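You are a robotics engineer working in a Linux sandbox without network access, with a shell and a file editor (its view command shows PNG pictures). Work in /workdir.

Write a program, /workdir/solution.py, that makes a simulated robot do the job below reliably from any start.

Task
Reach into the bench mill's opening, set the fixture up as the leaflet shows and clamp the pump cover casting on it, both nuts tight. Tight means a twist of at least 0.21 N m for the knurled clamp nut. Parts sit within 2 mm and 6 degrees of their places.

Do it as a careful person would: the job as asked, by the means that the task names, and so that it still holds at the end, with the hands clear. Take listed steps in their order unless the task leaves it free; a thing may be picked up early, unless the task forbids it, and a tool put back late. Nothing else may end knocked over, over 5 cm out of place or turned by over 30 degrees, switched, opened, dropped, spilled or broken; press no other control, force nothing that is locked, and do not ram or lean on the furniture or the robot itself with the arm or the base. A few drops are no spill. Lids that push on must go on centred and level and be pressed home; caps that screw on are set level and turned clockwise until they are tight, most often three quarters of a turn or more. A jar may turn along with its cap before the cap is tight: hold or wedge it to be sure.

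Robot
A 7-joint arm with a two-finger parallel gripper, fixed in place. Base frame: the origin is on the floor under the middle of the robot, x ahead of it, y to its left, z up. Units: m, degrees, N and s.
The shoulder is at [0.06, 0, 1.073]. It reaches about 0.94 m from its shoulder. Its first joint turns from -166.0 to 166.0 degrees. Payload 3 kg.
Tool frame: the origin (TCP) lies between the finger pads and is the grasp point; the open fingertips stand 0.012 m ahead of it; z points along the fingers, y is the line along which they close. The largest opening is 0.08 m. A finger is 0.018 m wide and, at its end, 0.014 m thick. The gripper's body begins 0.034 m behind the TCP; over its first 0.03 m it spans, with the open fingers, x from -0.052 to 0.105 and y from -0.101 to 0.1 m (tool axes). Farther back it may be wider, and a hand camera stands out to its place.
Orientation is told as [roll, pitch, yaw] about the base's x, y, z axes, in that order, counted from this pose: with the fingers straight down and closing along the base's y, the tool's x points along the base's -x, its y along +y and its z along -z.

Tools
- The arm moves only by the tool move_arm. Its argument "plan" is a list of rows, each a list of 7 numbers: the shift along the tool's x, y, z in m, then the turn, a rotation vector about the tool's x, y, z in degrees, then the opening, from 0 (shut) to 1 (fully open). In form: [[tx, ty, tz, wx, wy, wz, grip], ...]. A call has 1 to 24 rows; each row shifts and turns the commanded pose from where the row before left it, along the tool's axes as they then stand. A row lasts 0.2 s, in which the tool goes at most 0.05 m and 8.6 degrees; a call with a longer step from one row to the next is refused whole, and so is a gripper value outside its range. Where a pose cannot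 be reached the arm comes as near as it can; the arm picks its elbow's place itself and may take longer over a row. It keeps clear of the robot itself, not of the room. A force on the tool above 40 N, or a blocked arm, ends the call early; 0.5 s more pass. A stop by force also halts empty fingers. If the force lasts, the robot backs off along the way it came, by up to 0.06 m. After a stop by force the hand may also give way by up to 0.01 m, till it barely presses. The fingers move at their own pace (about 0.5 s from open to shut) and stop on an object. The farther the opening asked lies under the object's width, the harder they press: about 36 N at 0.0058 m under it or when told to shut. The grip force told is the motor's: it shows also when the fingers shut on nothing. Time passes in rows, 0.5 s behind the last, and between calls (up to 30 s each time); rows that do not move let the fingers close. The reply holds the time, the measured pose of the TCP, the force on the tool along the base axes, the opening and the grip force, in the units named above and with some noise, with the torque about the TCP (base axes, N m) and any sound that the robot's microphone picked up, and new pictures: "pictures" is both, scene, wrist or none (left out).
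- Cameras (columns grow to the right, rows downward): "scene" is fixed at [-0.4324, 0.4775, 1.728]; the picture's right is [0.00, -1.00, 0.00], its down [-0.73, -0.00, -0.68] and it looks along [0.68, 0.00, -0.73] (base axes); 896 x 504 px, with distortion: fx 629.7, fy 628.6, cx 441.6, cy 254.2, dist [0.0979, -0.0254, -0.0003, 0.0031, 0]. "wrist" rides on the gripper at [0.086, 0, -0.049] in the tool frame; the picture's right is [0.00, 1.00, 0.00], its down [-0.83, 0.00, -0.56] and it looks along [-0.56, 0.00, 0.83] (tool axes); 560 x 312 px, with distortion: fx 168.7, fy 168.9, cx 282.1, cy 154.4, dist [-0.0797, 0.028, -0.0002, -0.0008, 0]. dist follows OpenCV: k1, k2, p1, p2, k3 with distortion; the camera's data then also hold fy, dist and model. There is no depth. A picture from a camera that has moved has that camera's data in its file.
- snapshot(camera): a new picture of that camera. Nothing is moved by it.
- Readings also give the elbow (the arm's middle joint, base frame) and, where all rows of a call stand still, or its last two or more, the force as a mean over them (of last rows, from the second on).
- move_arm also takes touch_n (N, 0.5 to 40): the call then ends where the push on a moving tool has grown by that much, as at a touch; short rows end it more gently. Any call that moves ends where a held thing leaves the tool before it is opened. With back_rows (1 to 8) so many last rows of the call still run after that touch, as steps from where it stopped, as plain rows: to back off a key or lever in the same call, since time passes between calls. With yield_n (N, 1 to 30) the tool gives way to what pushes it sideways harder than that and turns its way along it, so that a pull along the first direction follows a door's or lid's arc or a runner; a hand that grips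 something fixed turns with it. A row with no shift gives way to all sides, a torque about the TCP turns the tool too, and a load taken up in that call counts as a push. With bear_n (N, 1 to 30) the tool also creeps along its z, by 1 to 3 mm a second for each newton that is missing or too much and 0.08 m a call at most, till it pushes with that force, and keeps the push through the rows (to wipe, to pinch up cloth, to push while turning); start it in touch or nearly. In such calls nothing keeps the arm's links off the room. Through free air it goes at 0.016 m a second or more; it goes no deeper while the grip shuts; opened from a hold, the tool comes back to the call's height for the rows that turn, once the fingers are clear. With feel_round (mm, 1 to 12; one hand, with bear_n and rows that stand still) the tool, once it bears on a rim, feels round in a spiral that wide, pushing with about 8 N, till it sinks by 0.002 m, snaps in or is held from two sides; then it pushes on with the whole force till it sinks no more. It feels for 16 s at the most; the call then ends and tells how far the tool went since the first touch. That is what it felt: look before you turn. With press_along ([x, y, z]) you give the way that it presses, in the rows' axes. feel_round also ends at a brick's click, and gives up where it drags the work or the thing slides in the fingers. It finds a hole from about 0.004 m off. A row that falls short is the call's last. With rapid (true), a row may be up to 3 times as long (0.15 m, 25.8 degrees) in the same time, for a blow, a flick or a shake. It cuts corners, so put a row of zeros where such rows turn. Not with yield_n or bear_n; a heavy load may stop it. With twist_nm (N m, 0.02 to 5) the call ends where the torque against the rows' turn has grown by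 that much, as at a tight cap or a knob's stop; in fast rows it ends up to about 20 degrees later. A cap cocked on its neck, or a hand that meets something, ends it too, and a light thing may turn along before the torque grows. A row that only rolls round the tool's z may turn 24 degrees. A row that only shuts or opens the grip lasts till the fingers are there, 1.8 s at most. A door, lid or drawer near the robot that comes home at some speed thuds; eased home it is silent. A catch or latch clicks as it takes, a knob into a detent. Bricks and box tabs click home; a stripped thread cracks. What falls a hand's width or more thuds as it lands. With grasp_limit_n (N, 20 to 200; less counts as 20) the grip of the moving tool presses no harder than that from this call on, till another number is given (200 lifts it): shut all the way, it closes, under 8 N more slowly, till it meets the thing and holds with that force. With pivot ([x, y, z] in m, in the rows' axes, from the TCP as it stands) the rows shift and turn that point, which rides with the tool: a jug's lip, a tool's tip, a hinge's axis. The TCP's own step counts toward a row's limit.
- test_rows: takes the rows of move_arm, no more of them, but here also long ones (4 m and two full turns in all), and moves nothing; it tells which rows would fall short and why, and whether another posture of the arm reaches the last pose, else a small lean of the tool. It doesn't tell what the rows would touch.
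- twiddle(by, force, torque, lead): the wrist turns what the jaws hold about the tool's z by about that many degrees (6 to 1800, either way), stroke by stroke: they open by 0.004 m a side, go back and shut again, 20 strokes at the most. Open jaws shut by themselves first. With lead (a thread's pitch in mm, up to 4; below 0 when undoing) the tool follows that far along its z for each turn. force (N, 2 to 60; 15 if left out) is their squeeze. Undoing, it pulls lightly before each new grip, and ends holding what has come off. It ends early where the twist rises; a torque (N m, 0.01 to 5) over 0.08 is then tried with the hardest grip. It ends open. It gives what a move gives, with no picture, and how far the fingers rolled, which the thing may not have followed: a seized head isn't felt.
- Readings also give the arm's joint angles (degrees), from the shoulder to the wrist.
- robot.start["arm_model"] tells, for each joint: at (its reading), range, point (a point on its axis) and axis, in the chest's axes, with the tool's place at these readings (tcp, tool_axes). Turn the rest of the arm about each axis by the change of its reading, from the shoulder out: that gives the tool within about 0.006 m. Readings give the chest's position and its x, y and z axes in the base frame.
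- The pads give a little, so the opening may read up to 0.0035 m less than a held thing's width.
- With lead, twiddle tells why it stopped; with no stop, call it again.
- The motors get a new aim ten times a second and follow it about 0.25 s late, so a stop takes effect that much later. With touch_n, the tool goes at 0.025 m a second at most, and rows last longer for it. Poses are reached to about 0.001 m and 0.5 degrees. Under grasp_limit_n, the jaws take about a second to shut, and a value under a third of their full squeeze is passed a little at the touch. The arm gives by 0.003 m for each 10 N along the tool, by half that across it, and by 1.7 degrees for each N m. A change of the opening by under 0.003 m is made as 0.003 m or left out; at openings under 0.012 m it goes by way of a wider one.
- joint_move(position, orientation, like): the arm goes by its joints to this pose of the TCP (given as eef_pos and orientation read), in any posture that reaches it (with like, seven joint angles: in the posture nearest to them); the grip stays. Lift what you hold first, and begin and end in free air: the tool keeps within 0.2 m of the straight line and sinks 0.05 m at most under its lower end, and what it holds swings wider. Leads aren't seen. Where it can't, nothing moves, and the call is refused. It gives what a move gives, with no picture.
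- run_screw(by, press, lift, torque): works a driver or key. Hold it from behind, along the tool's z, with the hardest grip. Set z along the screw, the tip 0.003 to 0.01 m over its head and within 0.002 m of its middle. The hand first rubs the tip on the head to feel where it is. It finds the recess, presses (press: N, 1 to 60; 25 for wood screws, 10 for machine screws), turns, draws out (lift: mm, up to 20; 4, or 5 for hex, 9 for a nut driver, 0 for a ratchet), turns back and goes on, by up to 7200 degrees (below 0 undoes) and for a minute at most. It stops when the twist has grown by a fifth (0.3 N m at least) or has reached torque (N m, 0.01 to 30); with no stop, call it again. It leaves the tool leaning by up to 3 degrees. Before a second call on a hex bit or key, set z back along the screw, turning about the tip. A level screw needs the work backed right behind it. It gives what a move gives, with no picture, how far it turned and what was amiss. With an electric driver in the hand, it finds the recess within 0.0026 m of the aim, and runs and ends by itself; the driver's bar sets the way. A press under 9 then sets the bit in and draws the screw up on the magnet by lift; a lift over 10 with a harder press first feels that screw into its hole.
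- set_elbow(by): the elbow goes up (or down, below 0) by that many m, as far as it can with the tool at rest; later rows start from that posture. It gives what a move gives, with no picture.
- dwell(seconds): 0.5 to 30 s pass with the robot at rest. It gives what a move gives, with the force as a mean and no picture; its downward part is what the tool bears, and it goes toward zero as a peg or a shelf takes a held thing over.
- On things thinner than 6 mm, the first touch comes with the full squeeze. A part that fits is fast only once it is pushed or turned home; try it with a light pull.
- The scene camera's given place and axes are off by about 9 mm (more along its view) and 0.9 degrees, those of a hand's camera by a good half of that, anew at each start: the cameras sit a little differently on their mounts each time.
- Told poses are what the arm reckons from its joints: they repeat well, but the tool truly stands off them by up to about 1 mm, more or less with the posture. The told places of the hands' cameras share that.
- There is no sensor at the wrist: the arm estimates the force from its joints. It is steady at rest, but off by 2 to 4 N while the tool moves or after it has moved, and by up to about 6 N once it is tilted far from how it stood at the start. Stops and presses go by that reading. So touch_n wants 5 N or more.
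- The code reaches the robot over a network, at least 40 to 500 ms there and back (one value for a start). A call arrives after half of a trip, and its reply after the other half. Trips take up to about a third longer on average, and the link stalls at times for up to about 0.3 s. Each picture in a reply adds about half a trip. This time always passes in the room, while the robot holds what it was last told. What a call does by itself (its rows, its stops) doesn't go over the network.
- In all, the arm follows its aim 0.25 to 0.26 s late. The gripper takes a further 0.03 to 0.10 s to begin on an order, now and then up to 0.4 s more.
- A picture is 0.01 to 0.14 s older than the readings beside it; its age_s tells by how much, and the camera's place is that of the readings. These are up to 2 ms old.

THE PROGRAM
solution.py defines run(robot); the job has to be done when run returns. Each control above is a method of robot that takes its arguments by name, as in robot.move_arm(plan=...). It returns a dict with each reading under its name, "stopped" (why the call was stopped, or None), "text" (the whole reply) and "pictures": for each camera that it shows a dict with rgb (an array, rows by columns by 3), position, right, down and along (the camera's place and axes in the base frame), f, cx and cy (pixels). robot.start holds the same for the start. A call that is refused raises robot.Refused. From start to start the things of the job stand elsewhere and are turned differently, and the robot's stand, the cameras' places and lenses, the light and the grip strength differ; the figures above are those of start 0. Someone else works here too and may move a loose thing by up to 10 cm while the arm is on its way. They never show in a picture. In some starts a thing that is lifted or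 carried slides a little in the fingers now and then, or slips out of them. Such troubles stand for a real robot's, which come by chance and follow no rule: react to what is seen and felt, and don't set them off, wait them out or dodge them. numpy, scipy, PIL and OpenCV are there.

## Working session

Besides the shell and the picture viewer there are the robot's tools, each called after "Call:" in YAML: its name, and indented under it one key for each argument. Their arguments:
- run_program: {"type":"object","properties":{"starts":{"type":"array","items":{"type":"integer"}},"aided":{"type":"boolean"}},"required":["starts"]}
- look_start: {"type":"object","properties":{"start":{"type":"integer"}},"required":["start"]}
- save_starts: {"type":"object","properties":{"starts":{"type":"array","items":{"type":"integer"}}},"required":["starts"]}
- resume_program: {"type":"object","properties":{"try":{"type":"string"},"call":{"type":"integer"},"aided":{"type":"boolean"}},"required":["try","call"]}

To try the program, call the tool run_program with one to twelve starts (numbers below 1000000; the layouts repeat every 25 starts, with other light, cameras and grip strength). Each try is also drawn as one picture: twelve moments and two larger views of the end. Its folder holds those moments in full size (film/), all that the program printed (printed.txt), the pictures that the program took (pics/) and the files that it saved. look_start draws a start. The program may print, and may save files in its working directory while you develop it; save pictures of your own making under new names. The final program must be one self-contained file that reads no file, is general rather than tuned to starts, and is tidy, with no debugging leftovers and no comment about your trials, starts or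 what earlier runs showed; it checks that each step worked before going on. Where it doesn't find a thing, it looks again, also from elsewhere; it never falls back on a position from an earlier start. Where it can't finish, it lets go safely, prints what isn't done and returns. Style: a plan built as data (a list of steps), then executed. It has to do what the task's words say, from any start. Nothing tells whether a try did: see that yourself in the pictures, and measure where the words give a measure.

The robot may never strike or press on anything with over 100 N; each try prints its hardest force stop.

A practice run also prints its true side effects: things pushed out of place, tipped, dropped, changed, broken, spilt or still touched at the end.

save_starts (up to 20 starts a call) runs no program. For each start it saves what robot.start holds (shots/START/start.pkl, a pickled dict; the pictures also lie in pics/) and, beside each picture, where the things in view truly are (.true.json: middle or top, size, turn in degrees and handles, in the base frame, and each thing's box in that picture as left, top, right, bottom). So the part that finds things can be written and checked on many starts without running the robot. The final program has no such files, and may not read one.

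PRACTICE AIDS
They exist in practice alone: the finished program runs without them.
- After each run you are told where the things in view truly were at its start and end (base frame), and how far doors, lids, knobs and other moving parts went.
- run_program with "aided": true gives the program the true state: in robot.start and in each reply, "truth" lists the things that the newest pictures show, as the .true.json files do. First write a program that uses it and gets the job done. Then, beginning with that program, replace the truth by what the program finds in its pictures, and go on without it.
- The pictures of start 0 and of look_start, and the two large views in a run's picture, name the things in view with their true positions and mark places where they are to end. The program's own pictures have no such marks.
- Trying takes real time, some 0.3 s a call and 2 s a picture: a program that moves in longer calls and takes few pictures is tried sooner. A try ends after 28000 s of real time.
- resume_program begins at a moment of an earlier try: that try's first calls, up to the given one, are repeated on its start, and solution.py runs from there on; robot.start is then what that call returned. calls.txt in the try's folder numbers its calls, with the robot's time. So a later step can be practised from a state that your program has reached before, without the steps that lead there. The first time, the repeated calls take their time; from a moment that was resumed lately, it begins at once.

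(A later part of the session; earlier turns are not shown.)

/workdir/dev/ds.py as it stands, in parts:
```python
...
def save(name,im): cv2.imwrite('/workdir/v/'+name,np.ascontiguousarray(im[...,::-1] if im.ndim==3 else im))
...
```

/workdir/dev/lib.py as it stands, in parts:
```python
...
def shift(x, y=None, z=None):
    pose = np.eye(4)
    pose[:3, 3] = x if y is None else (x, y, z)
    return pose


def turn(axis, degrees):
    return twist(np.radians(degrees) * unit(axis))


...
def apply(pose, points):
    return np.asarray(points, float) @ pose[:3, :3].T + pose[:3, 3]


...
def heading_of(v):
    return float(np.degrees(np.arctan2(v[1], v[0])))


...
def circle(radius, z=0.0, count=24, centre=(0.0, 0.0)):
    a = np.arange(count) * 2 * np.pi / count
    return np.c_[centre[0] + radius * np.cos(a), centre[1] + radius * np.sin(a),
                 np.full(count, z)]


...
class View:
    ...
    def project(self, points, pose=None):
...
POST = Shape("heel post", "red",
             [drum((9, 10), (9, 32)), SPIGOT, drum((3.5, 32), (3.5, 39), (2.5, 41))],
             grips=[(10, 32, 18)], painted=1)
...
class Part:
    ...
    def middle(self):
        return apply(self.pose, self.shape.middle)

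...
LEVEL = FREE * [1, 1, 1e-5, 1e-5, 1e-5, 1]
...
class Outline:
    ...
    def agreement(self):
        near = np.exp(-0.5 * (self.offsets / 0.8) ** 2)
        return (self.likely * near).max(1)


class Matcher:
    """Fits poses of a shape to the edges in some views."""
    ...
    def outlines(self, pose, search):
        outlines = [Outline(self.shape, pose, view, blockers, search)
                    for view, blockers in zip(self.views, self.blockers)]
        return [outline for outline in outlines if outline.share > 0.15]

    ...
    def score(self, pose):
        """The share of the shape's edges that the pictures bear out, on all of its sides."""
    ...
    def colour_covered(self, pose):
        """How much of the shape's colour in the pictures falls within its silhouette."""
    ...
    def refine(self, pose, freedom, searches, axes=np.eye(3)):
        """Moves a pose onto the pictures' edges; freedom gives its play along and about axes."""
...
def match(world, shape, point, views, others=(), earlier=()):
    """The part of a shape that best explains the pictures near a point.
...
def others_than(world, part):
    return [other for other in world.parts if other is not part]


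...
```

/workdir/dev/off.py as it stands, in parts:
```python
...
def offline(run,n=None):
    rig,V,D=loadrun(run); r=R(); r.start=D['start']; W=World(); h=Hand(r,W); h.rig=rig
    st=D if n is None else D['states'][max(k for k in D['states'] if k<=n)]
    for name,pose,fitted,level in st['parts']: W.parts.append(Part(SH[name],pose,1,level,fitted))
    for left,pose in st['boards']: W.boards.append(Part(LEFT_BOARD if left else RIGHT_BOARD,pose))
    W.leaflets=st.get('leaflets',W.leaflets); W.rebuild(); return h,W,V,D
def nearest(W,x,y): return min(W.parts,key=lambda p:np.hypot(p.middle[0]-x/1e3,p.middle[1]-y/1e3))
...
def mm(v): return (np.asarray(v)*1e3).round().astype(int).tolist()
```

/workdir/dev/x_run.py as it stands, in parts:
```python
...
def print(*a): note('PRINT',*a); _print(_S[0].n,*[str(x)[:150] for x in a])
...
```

```bash
cd /workdir/dev; cat src/g_vision.py src/i_stock.py
```

```text
# ---------------------------------------------------------------- matching shapes to pictures

FREE = np.array([0.01, 0.01, 0.01, 0.3, 0.3, 0.3])
LEVEL = FREE * [1, 1, 1e-5, 1e-5, 1e-5, 1]
STEPS = np.arange(-12, 13) / 12
COMPASS = circle(1.0, 0.0, 16)[:8]


class Outline:
    """The edges of a posed shape that a view should show, and the picture's edges near them."""

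    def __init__(self, shape, pose, view, blockers, search):
        eye = apply(inverse(pose), view.eye)
        middle, span, one, other = shape.edges.swapaxes(0, 1)
        facing = [((eye - middle) * normal).sum(1) > 0 for normal in (one, other)]
        rim = facing[0] != facing[1]
        keep = np.flatnonzero(rim | (facing[0] & facing[1] & shape.edge_sharp))
        keep = keep[~shape.solids.hide(eye, middle[keep])]
        points = apply(pose, middle[keep])
        shown = view.frames(points) & ~blockers.hide(view.eye, points)
        self.share = shown.mean() if len(shown) else 0.0
        keep, self.points = keep[shown], points[shown]
        if len(keep) < 8:
            self.share = 0.0
            return
        pixels = view.project(self.points)
        self.lens = np.stack([view.project(self.points + 1e-4 * axis) - pixels
                              for axis in np.eye(3)], 2) / 1e-4
        along = np.einsum("nij,nj->ni", self.lens, span[keep] @ pose[:3, :3].T)
        outward = unit(one[keep] + other[keep])
        across = unit(along) @ [[0, 1], [-1, 0]]
        side = np.einsum("ni,nij,nj->n", across, self.lens, outward @ pose[:3, :3].T)
        across *= np.where(side < 0, -1, 1)[:, None]
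        self.pull = np.einsum("ni,nij->nj", across, self.lens)
        self.weight = np.linalg.norm(along, axis=1) * np.where(rim[keep], 1.0, 0.6)
        self.offsets = STEPS * max(3.0, search * np.median(np.linalg.norm(self.pull, axis=1)))
        lines = pixels[:, None] + self.offsets[:, None] * across[:, None]
        self.likely = self.edge_profile(view, lines, across)
        if shape.painted:
            beyond = middle[keep] + 0.0008 * outward
            outer = rim[keep] & shape.edge_painted[keep] & ~shape.painted.hide(eye, 2 * beyond - eye)
            inner_ink, outer_ink = (read(view.inks[shape.colour], lines + way * across[:, None])
                                    for way in (-2, 2))
            fits = inner_ink * (1 - 0.6 * outer_ink)
            self.likely *= np.where(outer[:, None], 0.15 + 0.85 * fits, 1)
        else:
            inside, outside = (read(view.pallor, lines + way * across[:, None]) for way in (-3, 2))
            self.likely += 0.7 * (1 - self.likely) * ramp(inside - outside, 0.02, 0.08) * rim[keep, None]

    def edge_profile(self, view, lines, across):
        """Along each line, how surely an edge of the right direction crosses there."""
        x, y = (read(slope, lines) for slope in view.slopes)
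        c, s = across.T[:, :, None, None]
        power = np.maximum(((x * c + y * s) ** 2 - (y * c - x * s) ** 2).sum(2), 1e-6)
        width = 2 * int(np.ceil(1.0 / (self.offsets[1] - self.offsets[0]))) + 1
        return power / (power + 1) * (power / ndimage.maximum_filter1d(power, width, 1)) ** 4

    def agreement(self):
        near = np.exp(-0.5 * (self.offsets / 0.8) ** 2)
        return (self.likely * near).max(1)


class Matcher:
    """Fits poses of a shape to the edges in some views."""

    def __init__(self, world, shape, views, hiding=()):
        self.shape, self.views = shape, views
        fixed = world.solids.each + [planes for part in hiding for planes in part.planes()]
        self.blockers = [Solids(view.hand + fixed) for view in views]

    def outlines(self, pose, search):
        outlines = [Outline(self.shape, pose, view, blockers, search)
                    for view, blockers in zip(self.views, self.blockers)]
        return [outline for outline in outlines if outline.share > 0.15]

    def share(self, pose):
        """How much of the shape is in plain view, summed over the views."""
        return sum(outline.share for outline in self.outlines(pose, 0.0))

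    def score(self, pose):
        """The share of the shape's edges that the pictures bear out, on all of its sides."""
        outlines = self.outlines(pose, 0.0)
        if not outlines:
            return 0.0
        shares = np.array([o.share for o in outlines])
        pulls = [(unit(o.pull) @ COMPASS.T) ** 2 * o.weight[:, None] / o.weight.sum() for o in outlines]
        borne = np.array([o.agreement() @ p for o, p in zip(outlines, pulls)])
        shown = np.array([p.sum(0) for p in pulls])
        weakest_side = np.min(shares @ borne / (shares @ shown))
        each_view = np.exp(np.average(np.log(borne.sum(1) / shown.sum(1) + 0.01), weights=shares))
        return float((weakest_side + each_view) / 2 * min(1.0, shares.sum() / 0.6))

    def colour_covered(self, pose):
        """How much of the shape's colour in the pictures falls within its silhouette."""
        total = 0.0
        for view in self.views:
            ink = view.inks[self.shape.colour]
            inside = np.zeros(ink.shape, np.uint8)
            for lump in self.shape.lumps:
                cv2.fillConvexPoly(inside, cv2.convexHull(np.int32(view.project(apply(pose, lump)).round())), 1)
            total += (ink[inside > 0] - 0.25).sum()
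        return max(total, 0.0)

    def refine(self, pose, freedom, searches, axes=np.eye(3)):
        """Moves a pose onto the pictures' edges; freedom gives its play along and about axes."""
        for search in searches:
            outlines = self.outlines(pose, search)
            if not outlines:
                break
            middle = apply(pose, self.shape.middle)
            lever = np.vstack([np.c_[o.pull @ axes, np.cross(o.points - middle, o.pull) @ axes]
                               for o in outlines]) * freedom
            likely = np.vstack([o.likely for o in outlines])
            offsets = np.vstack([np.tile(o.offsets, (len(o.likely), 1)) for o in outlines])
            weight = np.concatenate([o.weight for o in outlines])
            step = np.zeros(6)
            for spread in (0.6, 0.45, 0.35, 0.28, 0.22, 0.22):
                sigma = spread * offsets[:, -1:]
                belief = likely * np.exp(-0.5 * ((offsets - (lever @ step)[:, None]) / sigma) ** 2)
                total = belief.sum(1) + 1e-9
                trust = weight * total / (total + 0.5) / sigma[:, 0] ** 2
                aim = (belief * offsets).sum(1) / total
                step = np.linalg.solve((lever.T * trust) @ lever + 4 * np.eye(6), lever.T @ (trust * aim))
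            move = (step * freedom).reshape(2, 3) @ axes.T
            pose = shift(middle + move[0]) @ twist(move[1]) @ shift(-middle) @ pose
        return pose


def posed(shape, middle, yaw=0.0, tilt=0.0, roll=0.0):
    return shift(middle) @ turn(Z, yaw) @ turn(Y, tilt) @ turn(X, roll) @ shift(-shape.middle)


def set_on(shape, pose, floor):
    """The pose moved up or down until the shape's lowest point is at a height."""
    return shift(0, 0, floor - apply(pose, shape.corners)[:, 2].min()) @ pose


def uneven(world, point, radius, others=()):
    """Whether anything near a point could keep a part from resting level."""
    around = np.vstack([point + circle(radius * k, 0, 16) for k in (0.5, 1.0)])
    return bool(np.ptp(world.floor_under(around)) > 0 or abs(point[1] - BENCH_RIGHT) < radius
                or any(part.distance(around).min() < 0.002 for part in others))


def misfit(world, shape, pose, others):
    """How far a pose sinks into the furniture or other parts, or floats over them."""
    points = apply(pose, shape.points)
    if shape in SPIGOTED and lean_of(pose) < 45 and world.sockets_near(apply(pose, SPIGOT_LENGTH * Z), 0.006):
        points = points[shape.points[:, 2] > SPIGOT_LENGTH - 0.0001]
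    lowest = min(thing.distance(points).min() for thing in (world, *others))
    on_peg = shape is WASHER and any(np.linalg.norm(peg - pose[:3, 3]) < 0.004 for peg in world.pegs)
    return 0.0 if on_peg else abs(float(lowest))


def resting_poses(world, shape, point, others):
    """How a shape might rest at a point: pairs of a pose and the play that it has."""
    floors = set(world.floor_under(point + circle(0.007, 0, 8)).tolist())
    tops = [apply(part.pose, lump) for part in others if part.fitted for lump in part.shape.lumps]
    floors |= {round(top[:, 2].max(), 4) for top in tops
               if np.linalg.norm((top - point)[:, :2], axis=1).min() < max(shape.reach, np.ptp(top[:, 0]) / 2)}
    if shape is WASHER:
        floors = {peg[2] for peg in world.pegs if np.linalg.norm((peg - point)[:2]) < 0.01} or floors
    yaws = range(0, 360, 30 if shape.spins else 20)
    level, leaning = [(0, 0, 0)] if shape.spins else [(yaw, 0, 0) for yaw in yaws], []
    if shape in (*SPIGOTED, NUT):
        level += [(yaw, 90, 0) for yaw in yaws] + [(0, 180, 0)] * (shape in (PAD, NUT))
    if shape is NUT:
        level += [(yaw, 46, 0) for yaw in yaws]
    if shape is CLAMP:
        level += [(yaw, 0, 90) for yaw in yaws]
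    if shape is NUT and uneven(world, point, shape.reach, others):
        leaning = [(yaw, tilt, 0) for yaw in range(0, 360, 45) for tilt in (45, 135)]
    if shape is CLAMP and uneven(world, point, shape.reach, others):
        leaning = [(yaw, 0, roll) for yaw in yaws for roll in (-42, 42)]
    poses = [(set_on(shape, posed(shape, point, *angles), floor), freedom) for floor in floors
             for group, freedom in ((level, LEVEL), (leaning, FREE)) for angles in group]
    for mouth in world.sockets_near(point, 0.016) if shape in SPIGOTED else ():
        poses.append((shift(mouth - SPIGOT_LENGTH * Z), LEVEL))
        poses += [(shift(mouth) @ turn(Z, yaw) @ turn(Y, 20) @ shift(0, 0, -0.007), FREE) for yaw in yaws[::2]]
    if shape is PIN:
        poses += [(pose @ shift(0, 0, along), freedom) for pose, freedom in poses
                  for along in (-0.013, 0.013) if lean_of(pose) > 45]
    return poses


def alike(shape, one, other, distance, angle):
    """Whether two poses of a shape have about the same middle and the same axis."""
    apart = np.linalg.norm(apply(one, shape.middle) - apply(other, shape.middle))
    return apart < distance and angle_between(one[:, 2], other[:, 2]) < angle


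def match(world, shape, point, views, others=(), earlier=()):
    """The part of a shape that best explains the pictures near a point.

    Earlier poses are tried too, and are trusted to have something to rest on.
    """
    others = [part for part in others if part.distance(point) < 0.08]
    matcher = Matcher(world, shape, views, others)

    def rated(pose, level, leeway=0.0025):
        excess = max(0, misfit(world, shape, pose, others) - leeway)
        excess += 0.01 * any(mirage.shape is shape and alike(shape, mirage.pose, pose, 0.006, 30)
                             for mirage in world.mirages)
        return Part(shape, pose, matcher.score(pose) - 40 * excess - (300 * excess) ** 2, level)

    wide = max(0.007, shape.reach / 2.5)
    trials = [rated(matcher.refine(pose, freedom, [wide, wide / 2]), freedom is LEVEL, 0.006)
              for pose, freedom in resting_poses(world, shape, point, others)]
    trials.sort(key=lambda part: -part.score)
    found = []
    for trial in [t for t in trials if t.level][:4] + [t for t in trials if not t.level][:3]:
        pose = matcher.refine(trial.pose, LEVEL if trial.level else FREE, [wide / 2, 0.003, 0.0])
        if trial.level:
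            found.append(rated(pose, True))
        if shape is not WASHER and uneven(world, apply(pose, shape.middle), shape.reach, others):
            found.append(rated(matcher.refine(pose, FREE, [0.006, 0.003, 0.0, 0.0]), False))
    for part in earlier:
        pose = matcher.refine(part.pose, LEVEL if part.level else FREE, [0.004, 0.002, 0.0])
        found.append(rated(pose, part.level, 1.0 if gap_between(pose, part.pose)[0] < 0.004 else 0.0025))
    merits = np.array([part.score for part in found])
    if shape.painted and shape.spins:
        covered = np.array([matcher.colour_covered(part.pose) for part in found])
        merits += 0.3 * covered / (covered.max() + 1)
    best = found[merits.argmax()]
    plain = [part.level and (merit > merits.max() - 0.03 or alike(shape, part.pose, best.pose, 0.003,
                                                                  10 if shape.spins else 3.5))
             for part, merit in zip(found, merits)]
    return found[np.argmax(merits + 100 * np.array(plain))]


def ink_maps(world, views, grid):
    """For each colour, how well the views agree that it is at each point of a grid."""
    sums, weights = {}, np.full(grid.shape[:2], 10.0)
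    for view in views:
        distance = np.linalg.norm(grid - view.eye, axis=-1)
        shown = view.frames(grid) & (distance < 0.4)
        if shown.any():
            shown[shown] = ~Solids(view.hand + world.solids.each).hide(view.eye, grid[shown])
        weight = shown / np.maximum(distance, 0.2) ** 4
        weights += weight
        for colour, ink in view.inks.items():
            sums[colour] = sums.get(colour, 0) + weight * view.sample(ink, grid)
    return {colour: np.float32(total / weights) for colour, total in sums.items()}


def blobs(ink, grid, size):
    """Points of a grid where an ink gathers in spots of about a size, the clearest first."""
    cells = size / (grid[1, 0, 0] - grid[0, 0, 0])
    near, around = (cv2.GaussianBlur(ink, (0, 0), cells * k) for k in (0.6, 1.8))
    spots = near - 0.7 * around
    peaks = (spots == ndimage.maximum_filter(spots, int(cells) * 2 + 3)) & (spots > 0.04)
    return grid[peaks][np.argsort(-spots[peaks])]


def best_views(world, views, point, count=3):
    """The nearest views that show a point."""
    shown = [view for view in views if view.frames(point)
             and not Solids(view.hand + world.solids.each).hide(view.eye, point)[0]]
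    return sorted(shown, key=lambda view: np.linalg.norm(view.eye - point))[:count]


def find_boards(world, views):
    """Fits the two loose parts boards, which lie left and right of the mill."""
    world.boards = []
    world.rebuild()
    grid = level_grid(np.arange(-0.33, 0.14, 0.005), np.arange(-0.56, 0.56, 0.005), BOARD_Z)
    white = cv2.GaussianBlur(ink_maps(world, views, grid)["white"], (0, 0), 10)
    for shape, side in ((LEFT_BOARD, 1), (RIGHT_BOARD, -1)):
        point = grid.reshape(-1, 3)[np.argmax(white * (side * grid[..., 1] > MILL_SIDE))]
        matcher = Matcher(world, shape, best_views(world, views, point, 4))
        poses = [matcher.refine(shift(point[0], point[1], BENCH_Z) @ turn(Z, yaw), LEVEL,
                                [0.03, 0.02, 0.008, 0.003, 0.0]) for yaw in range(-45, 46, 15)]
        pose = max(poses, key=matcher.score)
        if matcher.score(pose) > 0.2:
            world.boards.append(Part(shape, pose, matcher.score(pose)))
    world.rebuild()


def bench_colour(views):
    """The logarithm of the bench's colour, from a strip of it that is mostly bare."""
    strip = level_grid(np.arange(-0.24, 0.1, 0.01), np.arange(0.42, 0.55, 0.01), BENCH_Z)
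    return np.log(np.median(np.vstack([view.sample(view.rgb, strip)[view.frames(strip)]
                                       for view in views]), 0) + 12)


class Chart:
    """Where some views show each colour of part, on the bench and perhaps in the mill."""

    def __init__(self, world, views, inside_mill):
        self.world, self.inside_mill = world, inside_mill
        self.grid = level_grid(np.arange(-0.29, 0.2, 0.003), np.arange(-0.58, 0.62, 0.003), 0.0)
        floor = world.floor_under(self.grid)
        self.grid[..., 2] = floor + 0.012
        self.searched = (((floor <= BOARD_Z) | inside_mill) & (self.grid[..., 0] > BENCH_FRONT - 0.003)
                         & (world.distance(self.grid + 0.006 * Z) > 0.002))
        self.inks = ink_maps(world, views, self.grid)

    def spots(self, shape):
        """Points where a part of a shape may be, the likeliest first."""
        size = shape.reach / 2.5 if shape.painted else 0.009
        points = [point for point in blobs(self.inks[shape.colour] * self.searched, self.grid, size)
                  if all(part.distance(point) > 0.005 for part in self.world.parts)]
        marks = self.world.pegs + self.world.sockets + [np.r_[xy, PLATE_Z] for xy in STUDS]
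        marks += [corner for board in self.world.boards for corner in apply(board.pose, board.shape.corners)]
        if not shape.painted:
            points.sort(key=lambda p: any(np.linalg.norm((mark - p)[:2]) < 0.011 for mark in marks))
        if shape is WASHER:
            points = [peg + 0.003 * Z for peg in self.world.pegs] + points
        return points


# ---------------------------------------------------------------- finding the parts

BENCH_SPOTS = [(-0.21, -0.1), (-0.17, -0.33), (-0.06, -0.27), (0.08, -0.33), (-0.04, -0.41),
               (-0.21, 0.08), (-0.17, 0.25), (-0.05, 0.24), (0.08, 0.26), (0.03, 0.42),
               (-0.08, 0.48), (-0.19, 0.42)]
MILL_SPOTS = [(-0.1, 0.13), (0.04, 0.14), (-0.1, 0.0), (0.08, 0.0), (0.04, -0.14), (-0.1, -0.13)]
PLAIN_SCORE, CLOSE_SCORE = 0.5, 0.34


def examine(hand, shape, point, others, earlier=()):
    """The best match for a shape near a point, from two close looks."""
    views = [hand.look_at(point, 0.13, steepest=15)]
    with suppress(Trouble):
        views.append(hand.look_at(point, 0.13, away_from=point - views[0].eye, steepest=30))
    return match(hand.world, shape, point, views, others, earlier)


def find_leaflet(hand):
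    """Measures where the leaflet stands, so that the arm may come close to it."""
    world, views = hand.world, []
    nearest = shift(LEAFLET_CORNER) @ turn(Z, LEAFLET_HEADING)
    world.leaflets = [nearest]
    world.rebuild()
    foot = apply(nearest, (-0.02, 0.08, 0.02))
    for _ in range(3):
        with suppress(Trouble):
            views.append(hand.look_at(foot, 0.25, away_from=foot - views[-1].eye if views else None, steepest=25))
        world.leaflets = []
        world.rebuild()
        matcher = Matcher(world, LEAFLET, views)
        pose = max((matcher.refine(shift(x, y, 0) @ nearest, LEVEL, [0.02, 0.008, 0.003, 0.0])
                    for x, y in product((0.01, 0.03, 0.05), repeat=2)), key=matcher.score)
        note("leaflet", pose[:2, 3] * 1e3, heading_of(pose[:, 0]), matcher.score(pose), matcher.share(pose))
        found = matcher.score(pose) > PLAIN_SCORE
        world.leaflets = [pose if found else nearest]
        world.rebuild()
        if found:
            return


def missing(world, shape):
    return KIT[shape] - sum(part.shape is shape for part in world.parts)


def add_if_clear(world, part):
    """Notes a part, if one like it is missing and its place is not taken."""
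    taken = any(other.distance(part.points()).min() < -0.003 or other.distance(part.middle) < 0
                for other in world.parts)
    if missing(world, part.shape) and not taken:
        world.parts.append(part)


def find_kind(hand, shape, chart, views):
    """Notes the plain parts of a shape, from the survey or a closer look; gives all that it examined."""
    def worth_a_look(point):
        return missing(world, shape) and all(part.distance(point) > 0.003 for part in world.parts)

    world, doubtful, examined = hand.world, [], []
    for rank, point in enumerate(chart.spots(shape)[:4 * missing(world, shape) + 4]):
        if worth_a_look(point):
            part = match(world, shape, point, best_views(world, views, point), world.parts)
            if part.score > PLAIN_SCORE and shape is not PIN:
                add_if_clear(world, part)
            else:
                doubtful.append((rank / 50 - part.score, part.middle if part.score > 0.3 else point))
    for _, point in sorted(doubtful, key=lambda spot: spot[0])[:2 * missing(world, shape) + 3]:
        if worth_a_look(point):
            with suppress(Trouble):
                examined.append(examine(hand, shape, point, world.parts))
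                if examined[-1].score > PLAIN_SCORE - 0.05:
                    add_if_clear(world, examined[-1])
    return examined


def take_stock(hand):
    """Finds the boards and the parts that are missing, looking again from elsewhere if need be."""
    world, examined = hand.world, []
    for attempt in range(3):
        spots = [(*xy, BOARD_Z) for xy in BENCH_SPOTS] + [(*xy, 0.81) for xy in MILL_SPOTS] * (attempt > 0)
        aside = apply(turn(Z, 130 * world.surveys), X) * 0.03 * (world.surveys > 0)
        world.surveys += 1
        views = []
        for spot in spots:
            with suppress(Trouble):
                views.append(hand.look_at(spot + aside, 0.21, steepest=8 + 10 * attempt))
        if hand.rig.bench_colour is None:
            hand.rig.bench_colour = bench_colour(views)
        if attempt == 0 or len(world.boards) < 2:
            find_boards(world, views)
        if attempt == 0:
            find_leaflet(hand)
        chart = Chart(world, views, inside_mill=attempt > 0)
        for shape in KIT:
            if missing(world, shape):
                examined += find_kind(hand, shape, chart, views)
        for part in sorted(examined, key=lambda part: -part.score):
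            if part.score > CLOSE_SCORE + 0.06 * (attempt == 0):
                add_if_clear(world, part)
        if not any(missing(world, shape) for shape in KIT):
            return
```

```bash
cd /workdir/dev; cat off.py; cat pics.py; cat > t_post.py <<'E'
from off import *
h,W,V,D=offline('027_start127',240)
from PIL import Image
ims=[]
for n,p in ((240,(-0.1586,0.4366,0.739)),(242,(-0.1586,0.4366,0.739)),(245,(-0.1586,0.4366,0.739)),(254,(0.0006,-0.1152,0.868)),(259,(0.0006,-0.1152,0.852)),(264,(0.0006,-0.1152,0.852))):
    v=V[n]; u=v.project(np.array([p]))[0].round().astype(int)
    im=np.pad(v.rgb,((60,60),(60,60),(0,0)))[u[1]+60-45:u[1]+60+45,u[0]+60-45:u[0]+60+45]
    ims.append(cv2.resize(np.uint8(im),None,fx=4,fy=4,interpolation=cv2.INTER_CUBIC))
Image.fromarray(np.vstack([np.hstack(ims[:3]),np.hstack(ims[3:])])).save('../v/a.png')
E
python t_post.py
```

```text
from pics import *
import lib,time
lib.note=lambda *a: print('   note',*[np.round(np.float64(x),2).tolist() if isinstance(x,(float,np.floating,np.ndarray)) else x for x in a])
class R: Refused=Exception
def offline(run,n=None):
    rig,V,D=loadrun(run); r=R(); r.start=D['start']; W=World(); h=Hand(r,W); h.rig=rig
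    st=D if n is None else D['states'][max(k for k in D['states'] if k<=n)]
    for name,pose,fitted,level in st['parts']: W.parts.append(Part(SH[name],pose,1,level,fitted))
    for left,pose in st['boards']: W.boards.append(Part(LEFT_BOARD if left else RIGHT_BOARD,pose))
    W.leaflets=st.get('leaflets',W.leaflets); W.rebuild(); return h,W,V,D
def nearest(W,x,y): return min(W.parts,key=lambda p:np.hypot(p.middle[0]-x/1e3,p.middle[1]-y/1e3))
def desc(c):
    if not c: return None
    f=lambda P:(mm(P[:3,3]),Rotation.from_matrix((P@FINGERS_DOWN)[:3,:3]).as_euler('xyz',degrees=True).round().tolist())
    return f"cost {c.cost:.1f} (grasp {c.grasp.cost:.1f}) take {f(c.start@c.grasp.tool)} leave {f(c.end@c.grasp.tool)} lean {lean_of(c.end):.0f}"
def mm(v): return (np.asarray(v)*1e3).round().astype(int).tolist()
"""pics.py RUN n n n ... : sheet of the snapshots with those call numbers"""
import sys,glob; from ds import *
def loadrun(r):
    r=glob.glob(f'/workdir/runs/{r}*')[0]; D=pickle.load(open(r+'/log.pkl','rb')); rig=Rig(*D['rig']); V={}
    for n,p,t,o in D['pics']:
        v=View(p,rig,p['rgb'].shape[1]<800); v.opening=o; v.truth=t; V[n]=v
    return rig,V,D
if __name__=='__main__':
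    rig,V,D=loadrun(sys.argv[1]); ims=[]
    for a in sys.argv[2:]:
        n=min(V,key=lambda k:abs(k-int(a))); im=u8(V[n].rgb).copy(); cv2.putText(im,str(n),(4,16),0,0.6,(255,255,0),1); ims.append(im)
    save('a.png',sheet(ims,2 if len(ims)<5 else 3))
```

View /workdir/v/a.png

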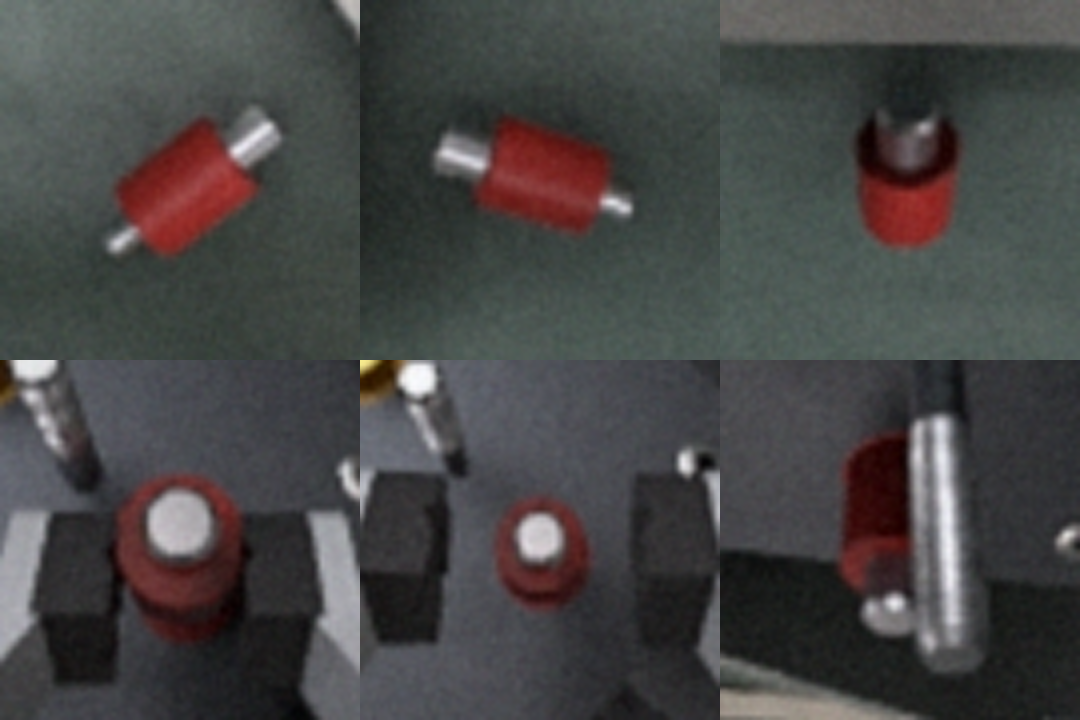

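```bash
cd /workdir/dev; cat > t_post2.py <<'E'
from off import *
h,W,V,D=offline('027_start127',240)
p=nearest(W,-160,436); print(mm(p.middle),p.pose[:3,2].round(2))
views=[V[240],V[242]]
m=Matcher(W,POST,views)
flip=shift(0,0,0.021)@turn(X,180)@shift(0,0,-0.021)
for pose in (p.pose,p.pose@flip):
    q=m.refine(pose,LEVEL,[0.004,0.002,0.0]); print(mm(apply(q,POST.middle)),q[:3,2].round(2),m.score(q),m.colour_covered(q))
f=match(W,POST,p.middle,views,others_than(W,p),[p]); print(f.score,f.pose[:3,2].round(2))
from PIL import Image
ims=[]
for pose in (p.pose,p.pose@flip):
  q=m.refine(pose,LEVEL,[0.004,0.002,0.0])
  for v,o in zip(views,m.outlines(q,0)):
    u=v.project(p.middle[None])[0].round().astype(int)
    im=cv2.resize(np.uint8(v.rgb[u[1]-35:u[1]+35,u[0]-35:u[0]+35]),None,fx=7,fy=7,interpolation=cv2.INTER_CUBIC)
    for x,a in zip(v.project(o.points),o.agreement()): cv2.circle(im,tuple(np.int32((x-u+35+.5)*7)),2,(int(255*(1-a)),int(255*a),255*int(a<.3)),-1)
    ims.append(im)
Image.fromarray(np.vstack([np.hstack(ims[:2]),np.hstack(ims[2:])])).save('../v/a.png')
E
python t_post2.py; grep -c "plan heel post.* 90.0" ../runs/02*/calls.log ../runs/01[5-9]*/calls.log | grep -v ":0"
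```

```text
[-160, 436, 739] [-0.01  1.   -0.  ]
[-160, 436, 739] [ 0.01  1.   -0.  ] 0.5162426385113412 822.0204
[-160, 436, 739] [ 0.01 -1.    0.  ] 0.5311012291667363 817.981
0.5304989823884123 [ 0.02 -1.   -0.  ]
../runs/020_start115/calls.log:1
../runs/021_start104/calls.log:1
../runs/022_start119/calls.log:2
../runs/022_start121/calls.log:2
../runs/022_start122/calls.log:1
../runs/026_start119/calls.log:2
../runs/027_start127/calls.log:1
../runs/019_start102/calls.log:1
```

View /workdir/v/a.png

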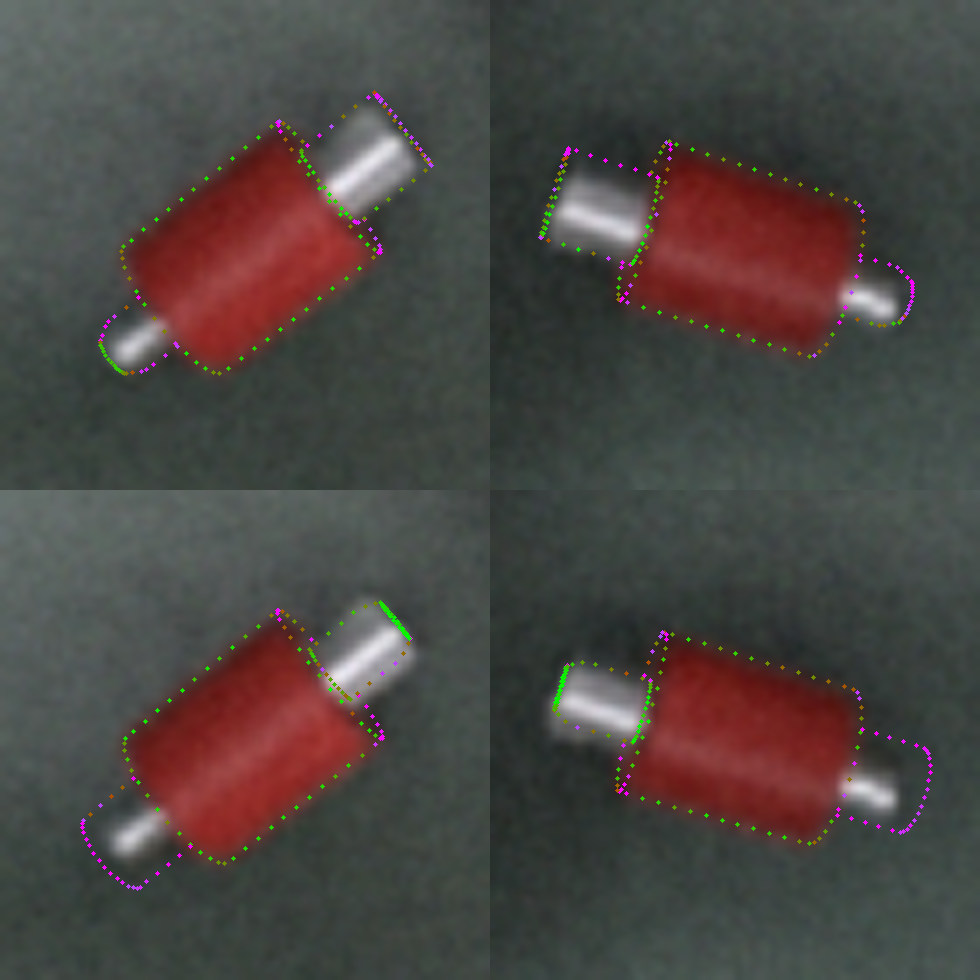

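```bash
cd /workdir/dev; cat ds.py; python - <<'E'
from off import *
h,W,V,D=offline('027_start127',240)
for n in (240,259,234):
    print([t for t in V[n].truth if 'post' in t['name']])
print(heading_of(h.rig.base[:,0]))
E
cat src/f_camera.py | sed -n 1,110p
```

```text
from lib import *
import pickle,glob
SH={s.name:s for s in (PAD,PIN,POST,NUT,WASHER,CLAMP,CASTING)}
def load(path):
    D=pickle.load(open(path+'/log.pkl','rb')); rig=Rig(*D['rig']); out=[]
    for e in D['log']:
        v=View(e['pic'],rig); v.opening=e['opening']; v.tag=e['tag']; v.part=e.get('part'); v.truth=e.get('truth') or []; out.append(v)
    return rig,out,D
def tpos(rig,t): return apply(rig.base,t['centre'])
RUNS=sorted(glob.glob('/workdir/runs/010_*'))
def u8(a,g=0.75): return (255*(np.clip(a,0,255)/255.)**g).astype(np.uint8)
def save(name,im): cv2.imwrite('/workdir/v/'+name,np.ascontiguousarray(im[...,::-1] if im.ndim==3 else im))
def sheet(ims,n):
    ims=list(ims)+[ims[0]*0]*(-len(ims)%n); return np.vstack([np.hstack(ims[i:i+n]) for i in range(0,len(ims),n)])
[{'name': 'heel post', 'centre': [-0.042, 0.632, 0.739], 'size': [0.018, 0.018, 0.041], 'yaw': 44.0, 'tilt': 90, 'foot_top_z': [0.726, 0.751]}, {'name': 'heel post', 'centre': [0.297, 0.517, 0.845], 'size': [0.018, 0.018, 0.041], 'yaw': 48.0, 'tilt': 0, 'foot_top_z': [0.825, 0.866]}]
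[{'name': 'heel post', 'centre': [0.46, 0.353, 0.846], 'size': [0.018, 0.018, 0.041], 'yaw': 122.0, 'tilt': 180, 'foot_top_z': [0.826, 0.867]}, {'name': 'heel post', 'centre': [0.297, 0.517, 0.845], 'size': [0.018, 0.018, 0.041], 'yaw': 48.0, 'tilt': 0, 'foot_top_z': [0.825, 0.866]}]
[{'name': 'heel post', 'centre': [-0.042, 0.632, 0.739], 'size': [0.018, 0.018, 0.041], 'yaw': 44.0, 'tilt': 90, 'foot_top_z': [0.726, 0.751]}, {'name': 'heel post', 'centre': [0.297, 0.517, 0.845], 'size': [0.018, 0.018, 0.041], 'yaw': 48.0, 'tilt': 0, 'foot_top_z': [0.825, 0.866]}]
-44.847812144090085
# ---------------------------------------------------------------- pictures and the fixture plate

def read(image, pixels, quality=cv2.INTER_LINEAR):
    pixels = np.float32(pixels)
    return cv2.remap(image, pixels[..., 0], pixels[..., 1], quality)


def ramp(values, zero, one):
    return np.float32(np.clip((values - zero) / (one - zero), 0, 1))


class View:
    """A picture and its camera, whose pose follows the rig's calibration."""

    def __init__(self, picture, rig, on_hand=True):
        self.rgb = np.asarray(picture["rgb"], np.float32)
        self.size = np.array(self.rgb.shape[1::-1])
        self.focal = np.array([picture["f"], picture.get("fy", picture["f"])])
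        self.centre = np.array([picture["cx"], picture["cy"]])
        self.dist = np.array(picture.get("dist", np.zeros(5)), float)
        axes = np.array([picture["right"], picture["down"], picture["along"]]).T
        self.told = shift(picture["position"])
        self.told[:3, :3] = Rotation.from_matrix(axes).as_matrix()
        self.rig, self.on_hand = rig, on_hand
        self.opening = FULL_OPENING

    @property
    def pose(self):
        return self.rig.base @ self.told @ (self.rig.camera_error if self.on_hand else np.eye(4))

    @property
    def eye(self):
        return self.pose[:3, 3]

    @property
    def tool(self):
        return self.rig.base @ self.told @ inverse(self.rig.told_mount)

    def project(self, points, pose=None):
        pose = self.pose if pose is None else pose
        local = (np.asarray(points, float) - pose[:3, 3]) @ pose[:3, :3]
        flat = local[..., :2] / np.maximum(local[..., 2:], 1e-4)
        x, y = flat[..., 0], flat[..., 1]
        k1, k2, p1, p2 = self.dist[:4]
        r2 = np.minimum(x * x + y * y, 6.0 if self.on_hand else 1.5)
        radial = 1 + k1 * r2 + k2 * r2 * r2
        bent = np.stack([x * radial + 2 * p1 * x * y + p2 * (r2 + 2 * x * x),
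                         y * radial + 2 * p2 * x * y + p1 * (r2 + 2 * y * y)], -1)
        return bent * self.focal + self.centre

    def rays(self, pixels):
        matrix = np.diag([*self.focal, 1.0])
        matrix[:2, 2] = self.centre
        flat = cv2.undistortPointsIter(np.asarray(pixels, float).reshape(-1, 1, 2), matrix,
                                       self.dist, None, None, (3, 40, 1e-8))[:, 0]
        return unit(np.c_[flat, np.ones(len(flat))] @ self.pose[:3, :3].T)

    def on_level(self, pixels, z):
        rays = self.rays(pixels)
        return self.eye + rays * ((z - self.eye[2]) / np.minimum(rays[:, 2:], -1e-6))

    def sample(self, image, points, quality=cv2.INTER_LINEAR):
        return read(image, self.project(points), quality)

    def frames(self, points, border=4):
        """Whether points fall within the picture."""
        pixels = self.project(points)
        ahead = unit(points - self.eye) @ self.pose[:3, 2] > 0.4
        return ahead & ((pixels > border) & (pixels < self.size - border)).all(-1)

    @cached_property
    def hand(self):
        """The planes of the gripper's boxes, grown a little, as they stood for this picture."""
        return [moved_planes(np.c_[np.vstack([np.eye(3), -np.eye(3)]), -np.tile(half + grown, 2)],
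                             self.tool @ pose)
                for (pose, half), grown in zip(hand_boxes(self.opening), [0.001] * 2 + [0.003] * 6)]

    @cached_property
    def slopes(self):
        """Colour gradients along columns and rows, in units of what stands out of the grain."""
        smooth = cv2.GaussianBlur(np.sqrt(self.rgb + 10), (0, 0), 0.6)
        slopes = np.array([cv2.Scharr(smooth, -1, *order) for order in ((1, 0), (0, 1))])
        return slopes / (3 * np.median(np.sqrt((slopes ** 2).sum((0, 3)))))

    @cached_property
    def pallor(self):
        """How much less green than red and blue each pixel is; steel is paler than the bench."""
        return np.log(cv2.GaussianBlur(self.rgb, (0, 0), 1.2) + 12) @ np.float32([1, -2, 1])

    @cached_property
    def inks(self):
        """For each colour of part, how well every pixel fits it, from 0 to 1."""
        colour = np.log(cv2.GaussianBlur(self.rgb, (0, 0), 0.8) + 12) - self.rig.bench_colour
        red, blue = colour[..., 0] - colour[..., 1], colour[..., 2] - colour[..., 1]
        light = colour.mean(2)
        neutral = ramp(blue, 0.03, 0.08) * ramp(red, 0.35, 0.2)
        brass, paint = ramp(blue, -0.15, -0.4), ramp(red, 0.4, 0.7)
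        return {"brass": brass, "red": paint,
                "black": np.maximum(neutral * ramp(light, 0.2, -0.3), ramp(light, -1.0, -1.4)),
                "grey": neutral * ramp(light, -1.2, -0.7),
                "white": ramp(red, 0.03, 0.06) * ramp(blue, -0.02, 0.01) * ramp(light, -0.3, 0.1),
                "steel": self.glints() * (1 - cv2.dilate(np.maximum(brass, paint), np.ones((9, 9))))}

    def glints(self):
        """Bare steel has no colour: it shows as small things with corners and highlights."""
        x, y = self.slopes
        xx, xy, yy = (cv2.GaussianBlur(p.sum(2), (0, 0), 2.5) for p in (x * x, x * y, y * y))
        corners = ramp(np.sqrt(np.maximum((xx + yy) / 2 - 1.1 * np.hypot((xx - yy) / 2, xy), 0)), 0.25, 1)
        ground = np.float32(cv2.medianBlur(np.uint8(self.rgb), 25))
        odd = cv2.GaussianBlur(np.sqrt(self.rgb + 10), (0, 0), 0.8) - np.sqrt(ground + 10)
```

```bash
cd /workdir/dev; cat src/j_grasp.py
```

```text
# ---------------------------------------------------------------- choosing how to hold a part

PAD_MIDDLE, PAD_HALF = np.array([0, 0, 0.0025]), np.array([0.009, 1, 0.0095])
ALONG_CLAMP = (0.0, 0.014, -0.014, 0.026, -0.026)
APPROACH = 0.045


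@dataclass(eq=False)
class Grasp:
    """The tool's pose in a part's frame, and the part's width between the fingers.

    In a rough grasp the part may turn as the fingers close, the more so the greater the
    doubt: it serves only to move the part.
    """
    tool: np.ndarray
    width: float
    cost: float
    rough: bool = False
    doubt: float = 0.0


def pinches(bottom, top, pitch):
    """Tool poses at a pitch whose pads touch enough of a stretch of a part's axis, with costs."""
    line = np.linspace((0, 0, bottom), (0, 0, top), 40)
    asides = (0.0, 0.004, -0.004, 0.008, -0.008) if abs(pitch) > 12 else (0.0,)
    for aside, z in product(asides, np.arange(bottom - 0.0075, top + 0.01, 0.002)):
        tool = hand_at((aside, 0, z), 0, pitch)
        local = apply(inverse(tool), line)
        touching = local[box_distance(local, PAD_MIDDLE, PAD_HALF) < 0]
        length = len(touching) / len(line) * (top - bottom)
        if length > min(0.006, 0.8 * (top - bottom)) and touching[:, 2].mean() > 0.002:
            short = max(0, 1 - length / min(0.011, 0.9 * (top - bottom)))
            yield tool, abs(pitch) / 12 + 100 * abs(touching[:, 0].mean()) + 3 * short


@lru_cache(maxsize=None)
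def grasps_of(shape, centred=False):
    """The ways to pinch a shape, the best first; for a round one, only those from one side."""
    grasps = []
    along = ALONG_CLAMP if shape is CLAMP and not centred else (0.0,)
    yaws = (0,) if shape.spins else (0, 180) if shape is CLAMP else range(0, 360, 15)
    pitches = range(-150, 151, 5) if shape.spins else range(-60, 61, 10)
    for (rank, (bottom, top, width)), pitch in product(enumerate(shape.grips), pitches):
        for (tool, cost), x, yaw in product(pinches(bottom, top, pitch), along, yaws):
            pose = shift(x, 0, 0) @ turn(Z, yaw) @ tool
            if hand_distance(apply(inverse(pose), shape.points), width + 0.005, 0.003) > 0.002:
                grasps.append(Grasp(pose, width, cost + 1.5 * rank + 50 * abs(x)))
    return sorted(grasps, key=lambda grasp: grasp.cost)


def pinched_span(local, half_width=0.009, depth=FINGERTIP - 0.001):
    """How far a part's points (tool frame) that the pads sweep reach toward each finger."""
    y = local[(np.abs(local[:, 0]) < half_width) & (local[:, 2] < depth), 1]
    return np.array([y.max(), -y.min()]) if len(y) else np.zeros(2)


def rough_grasp(world, part, tool, points):
    """The grasp that comes of centring a tool on a part, as low as it may go; None if it would slip."""
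    for _ in range(3):
        sides = pinched_span(apply(inverse(tool), points))
        tool = tool @ shift(0, (sides[0] - sides[1]) / 2, 0)
        g = sides.sum() / 2
        tips = apply(tool, box_corners((-0.009, 0.009), (g, g + 0.0185, -g, -g - 0.0185), [FINGERTIP]))
        spare = (tips[:, 2] - world.floor_under(tips)).min() - 0.0006
        tool = shift(0, 0, -min(spare, apply(tool, PAD_MIDDLE)[2] - part.middle[2])) @ tool
    local = apply(inverse(tool), points)
    sides = pinched_span(local)
    slope = (pinched_span(local, depth=FINGERTIP + 0.003) - sides).max() / 0.004
    skew = (pinched_span(local, half_width=0.013) - sides).max() / 0.004
    if slope > 0.6 or skew > 1.2 or not 0.008 < sides.sum() < FULL_OPENING - 0.01 or np.ptp(sides) > 0.002:
        return None
    shallow = (sides - pinched_span(local, depth=FINGERTIP - 0.005)).max() / 0.004
    doubt = slope + skew
    return Grasp(inverse(part.pose) @ tool, sides.sum(), 3 * doubt + min(shallow, 2), True, doubt)


def rough_grasps(world, part):
    """The ways to close the fingers on a part as it lies, the best first."""
    shape, grasps = part.shape, []
    points = apply(part.pose, shape.skin)
    alongs = ALONG_CLAMP if shape is CLAMP else (0.0,)
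    for along, yaw, pitch, roll in product(alongs, range(0, 360, 10), (0, 17, -17, 34, -34), (0, 11, -11, 22, -22)):
        tool = hand_at(apply(part.pose, shape.middle + along * X), yaw, pitch) @ turn(X, roll)
        grasp = rough_grasp(world, part, tool @ shift(0, 0, -0.007), points)
        if grasp:
            grasp.cost += 60 * abs(along) + abs(pitch) / 25 + abs(roll) / 20
            grasps.append(grasp)
    return sorted(grasps, key=lambda grasp: grasp.cost)


def spins_of(shape, pose, step=15):
    """The poses that look the same as a part's pose; the first has its y axis level."""
    if not shape.spins:
        return [pose]
    level = pose @ turn(Z, heading_of(pose[2, :2]) if lean_of(pose) > 0.5 else 0)
    return [level @ turn(Z, angle) for angle in range(0, 360, step)]


def backed_off(poses, distance):
    """Tool poses drawn back as nearly upward as fingers can go that straddle a part."""
    poses = np.array(poses)
    closing = poses[..., :3, 1]
    poses[..., :3, 3] += distance * unit(Z - closing * closing[..., 2:])
    return poses


def stand_costs(hand, poses, opening, without):
    """How awkward each tool pose and the way out of it are; infinite where they can't be had."""
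    world, costs = hand.world, np.full(len(poses), np.inf)
    free = np.flatnonzero((poses[:, 2, 2] < -0.35) & (np.abs(poses[:, 2, 1]) < 0.5))
    below = world.hand_room(poses[free], opening, without, 0.003)
    free, below = free[below > 0.0003], below[below > 0.0003]
    if not len(free):
        return costs
    poses = poses[free]
    beside = np.min([world.hand_room(backed_off(poses, gone), opening, without, 0.008)
                     for gone in (0.004, 0.02, APPROACH)], axis=0)
    joints, limits = hand.posture(np.vstack([poses, backed_off(poses, APPROACH)]))
    limits, links = (values.reshape(2, -1).min(0) for values in (limits, hand.link_room(joints)))
    cost = ((0.004 / np.maximum(beside, 1e-4)) ** 2 + 0.0004 / below
            + np.maximum(0, 20 - limits) / 10 + poses[:, 2, 2] + 1)
    for snag in world.snags:
        cost += 6 * (np.abs(poses - snag)[:, :3] < np.c_[np.full((3, 3), 0.2), (0.01, 0.01, 0.06)]).all((1, 2))
    costs[free] = np.where((beside > 0.001) & (limits > 2) & (links > 0.003), cost, np.inf)
    return costs


@dataclass
class Carry:
    """A grasp, the part's pose for taking it so, and its pose where it is left."""
    grasp: Grasp
    start: np.ndarray
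    end: np.ndarray
    cost: float


class Planner:
    """Looks for ways to carry one part, as though some others were not there."""

    def __init__(self, hand, part, without=(), rough=False, centred=False):
        self.hand, self.part, self.without = hand, part, (part, *without)
        self.grasps = rough_grasps(hand.world, part) if rough else grasps_of(part.shape, centred)
        self.starts = np.array([part.pose] if rough else spins_of(part.shape, part.pose))
        self.known = {}

    def taking(self, grasp):
        if grasp not in self.known:
            self.known[grasp] = stand_costs(self.hand, self.starts @ grasp.tool,
                                            grasp.width + 0.007, self.without)
        return self.known[grasp]

    def carry_to(self, ends, extra=0.0, worst=20.0):
        """The least awkward carry to one of some poses, each with an extra cost, or None."""
        best, ends = None, np.array(ends)
        for grasp in self.grasps:
            if grasp.cost + 0.8 > worst or not len(ends):
                break
            taking = self.taking(grasp)
            if grasp.cost + taking.min() + 0.4 > worst:
                continue
            leaving = extra + stand_costs(self.hand, ends @ grasp.tool, grasp.width + 0.005, (self.part,))
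            cost = grasp.cost + taking.min() + leaving.min()
            if cost < worst:
                best, worst = Carry(grasp, self.starts[taking.argmin()], ends[leaving.argmin()], cost), cost
        return best


def free_spots(world, part):
    """Level places with room all round, some on the bench and some on the boards, with costs."""
    grid = level_grid(np.arange(-0.19, 0.08, 0.01), np.arange(-0.39, 0.49, 0.01), 0.0).reshape(-1, 3)
    grid = grid[np.abs(grid[:, 1]) > MILL_SIDE + 0.055]
    grid[:, 2] = world.floor_under(grid)
    flat = np.ptp(world.floor_under(grid[:, None] + circle(part.shape.reach + 0.006)), axis=1) == 0
    flat &= cKDTree(world.sockets).query(grid)[0] > 0.022
    things = np.vstack([other.points() for other in world.parts if other is not part] + world.pegs + [-X])
    room = cKDTree(things[:, :2]).query(grid[:, :2])[0] - part.shape.reach
    costs = 0.02 / np.maximum(room, 1e-4) + 2 * np.linalg.norm(grid - part.middle, axis=1)
    spots = []
    for k in np.argsort(costs):
        alike = [spot for spot, _ in spots if spot[2] == grid[k, 2]]
        apart = all(np.linalg.norm(grid[k] - spot) > 0.06 for spot in alike)
        if flat[k] and room[k] > 0.008 and len(alike) < 4 and apart:
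            spots.append((grid[k], costs[k]))
    return spots


def resting_places(hand, part, tilts):
    """Poses in which a part could be put down at some tilts and taken again, and their costs."""
    shape, poses, costs = part.shape, [], []
    for (spot, cost), yaw in product(free_spots(hand.world, part), range(0, 360, 30)):
        lying = 45 < tilts[0] < 135
        again = [hand_at(spot + 0.018 * Z, yaw + side, pitch) for side, pitch in
                 (((0, 50), (180, -33)) if lying else product(range(0, 360, 180 if shape is CLAMP else 90), [0]))]
        cost += stand_costs(hand, np.array(again), shape.grips[0, 2] + 0.007, (part,)).min()
        for tilt in tilts if np.isfinite(cost) else ():
            pose = set_on(shape, posed(shape, spot, yaw, tilt), spot[2])
            sides = [pose, pose @ turn(Z, 180)] if tilt else [pose]
            poses += sides
            costs += [cost + abs(tilt - tilts[0]) / 4] * len(sides)
    return np.reshape(poses, (-1, 4, 4)), np.array(costs)


def tilts_for(part):
    """Tilts at which to put a part down, from those that help most to the one that it has."""
    lean, choices = lean_of(part.pose), []
    if lean < 115:
        choices.append((0, 5) if part.shape.spins else (0,))
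    if part.shape.spins and lean > 60:
        choices.append((90, 96) if lean > 115 else (90,))
    if part.shape is NUT and 25 < lean < 60:
        choices.append((46,))
    return choices + [(180,)] * (lean > 135)


def open_places(hand, part):
    """Poses in which a part could be left as it lies, or levelled a little, to be taken from any side."""
    shape, poses, costs = part.shape, [], []
    lean = lean_of(part.pose)
    rights = [0] + [by for by in (10, 20, 30, 40) if by < lean + 5 and (lean < 60 or shape is CLAMP)]
    attitude = shift(-part.middle) @ part.pose
    for spot, cost in free_spots(hand.world, part):
        again = np.array([hand_at(spot + 0.018 * Z, yaw) for yaw in range(0, 360, 30)])
        again = stand_costs(hand, again, shape.grips[0, 2] + 0.007, (part,)).reshape(2, -1).min(0)
        for yaw, by in product(range(0, 360, 45), rights):
            pose = shift(spot) @ turn(Z, yaw) @ turn(np.cross(part.pose[:3, 2], Z), by) @ attitude
            poses.append(set_on(shape, pose, spot[2]))
            costs.append(cost + np.minimum(again, 8).mean() + (rights[-1] - by) / (10 if lean < 60 else 1))
    return np.reshape(poses, (-1, 4, 4)), np.array(costs)


def plan_moving(hand, part):
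    """A rough carry that leaves a part in the open."""
    return Planner(hand, part, rough=True).carry_to(*open_places(hand, part), worst=30.0)


def plan_tidying(planner, aside=False):
    """A carry that leaves a part in the open, as nearly upright as can be unless it only goes aside."""
    for tilts in tilts_for(planner.part)[::-1 if aside else 1]:
        carry = planner.carry_to(*resting_places(planner.hand, planner.part, tilts), worst=30.0)
        if carry:
            return carry
    return None
```

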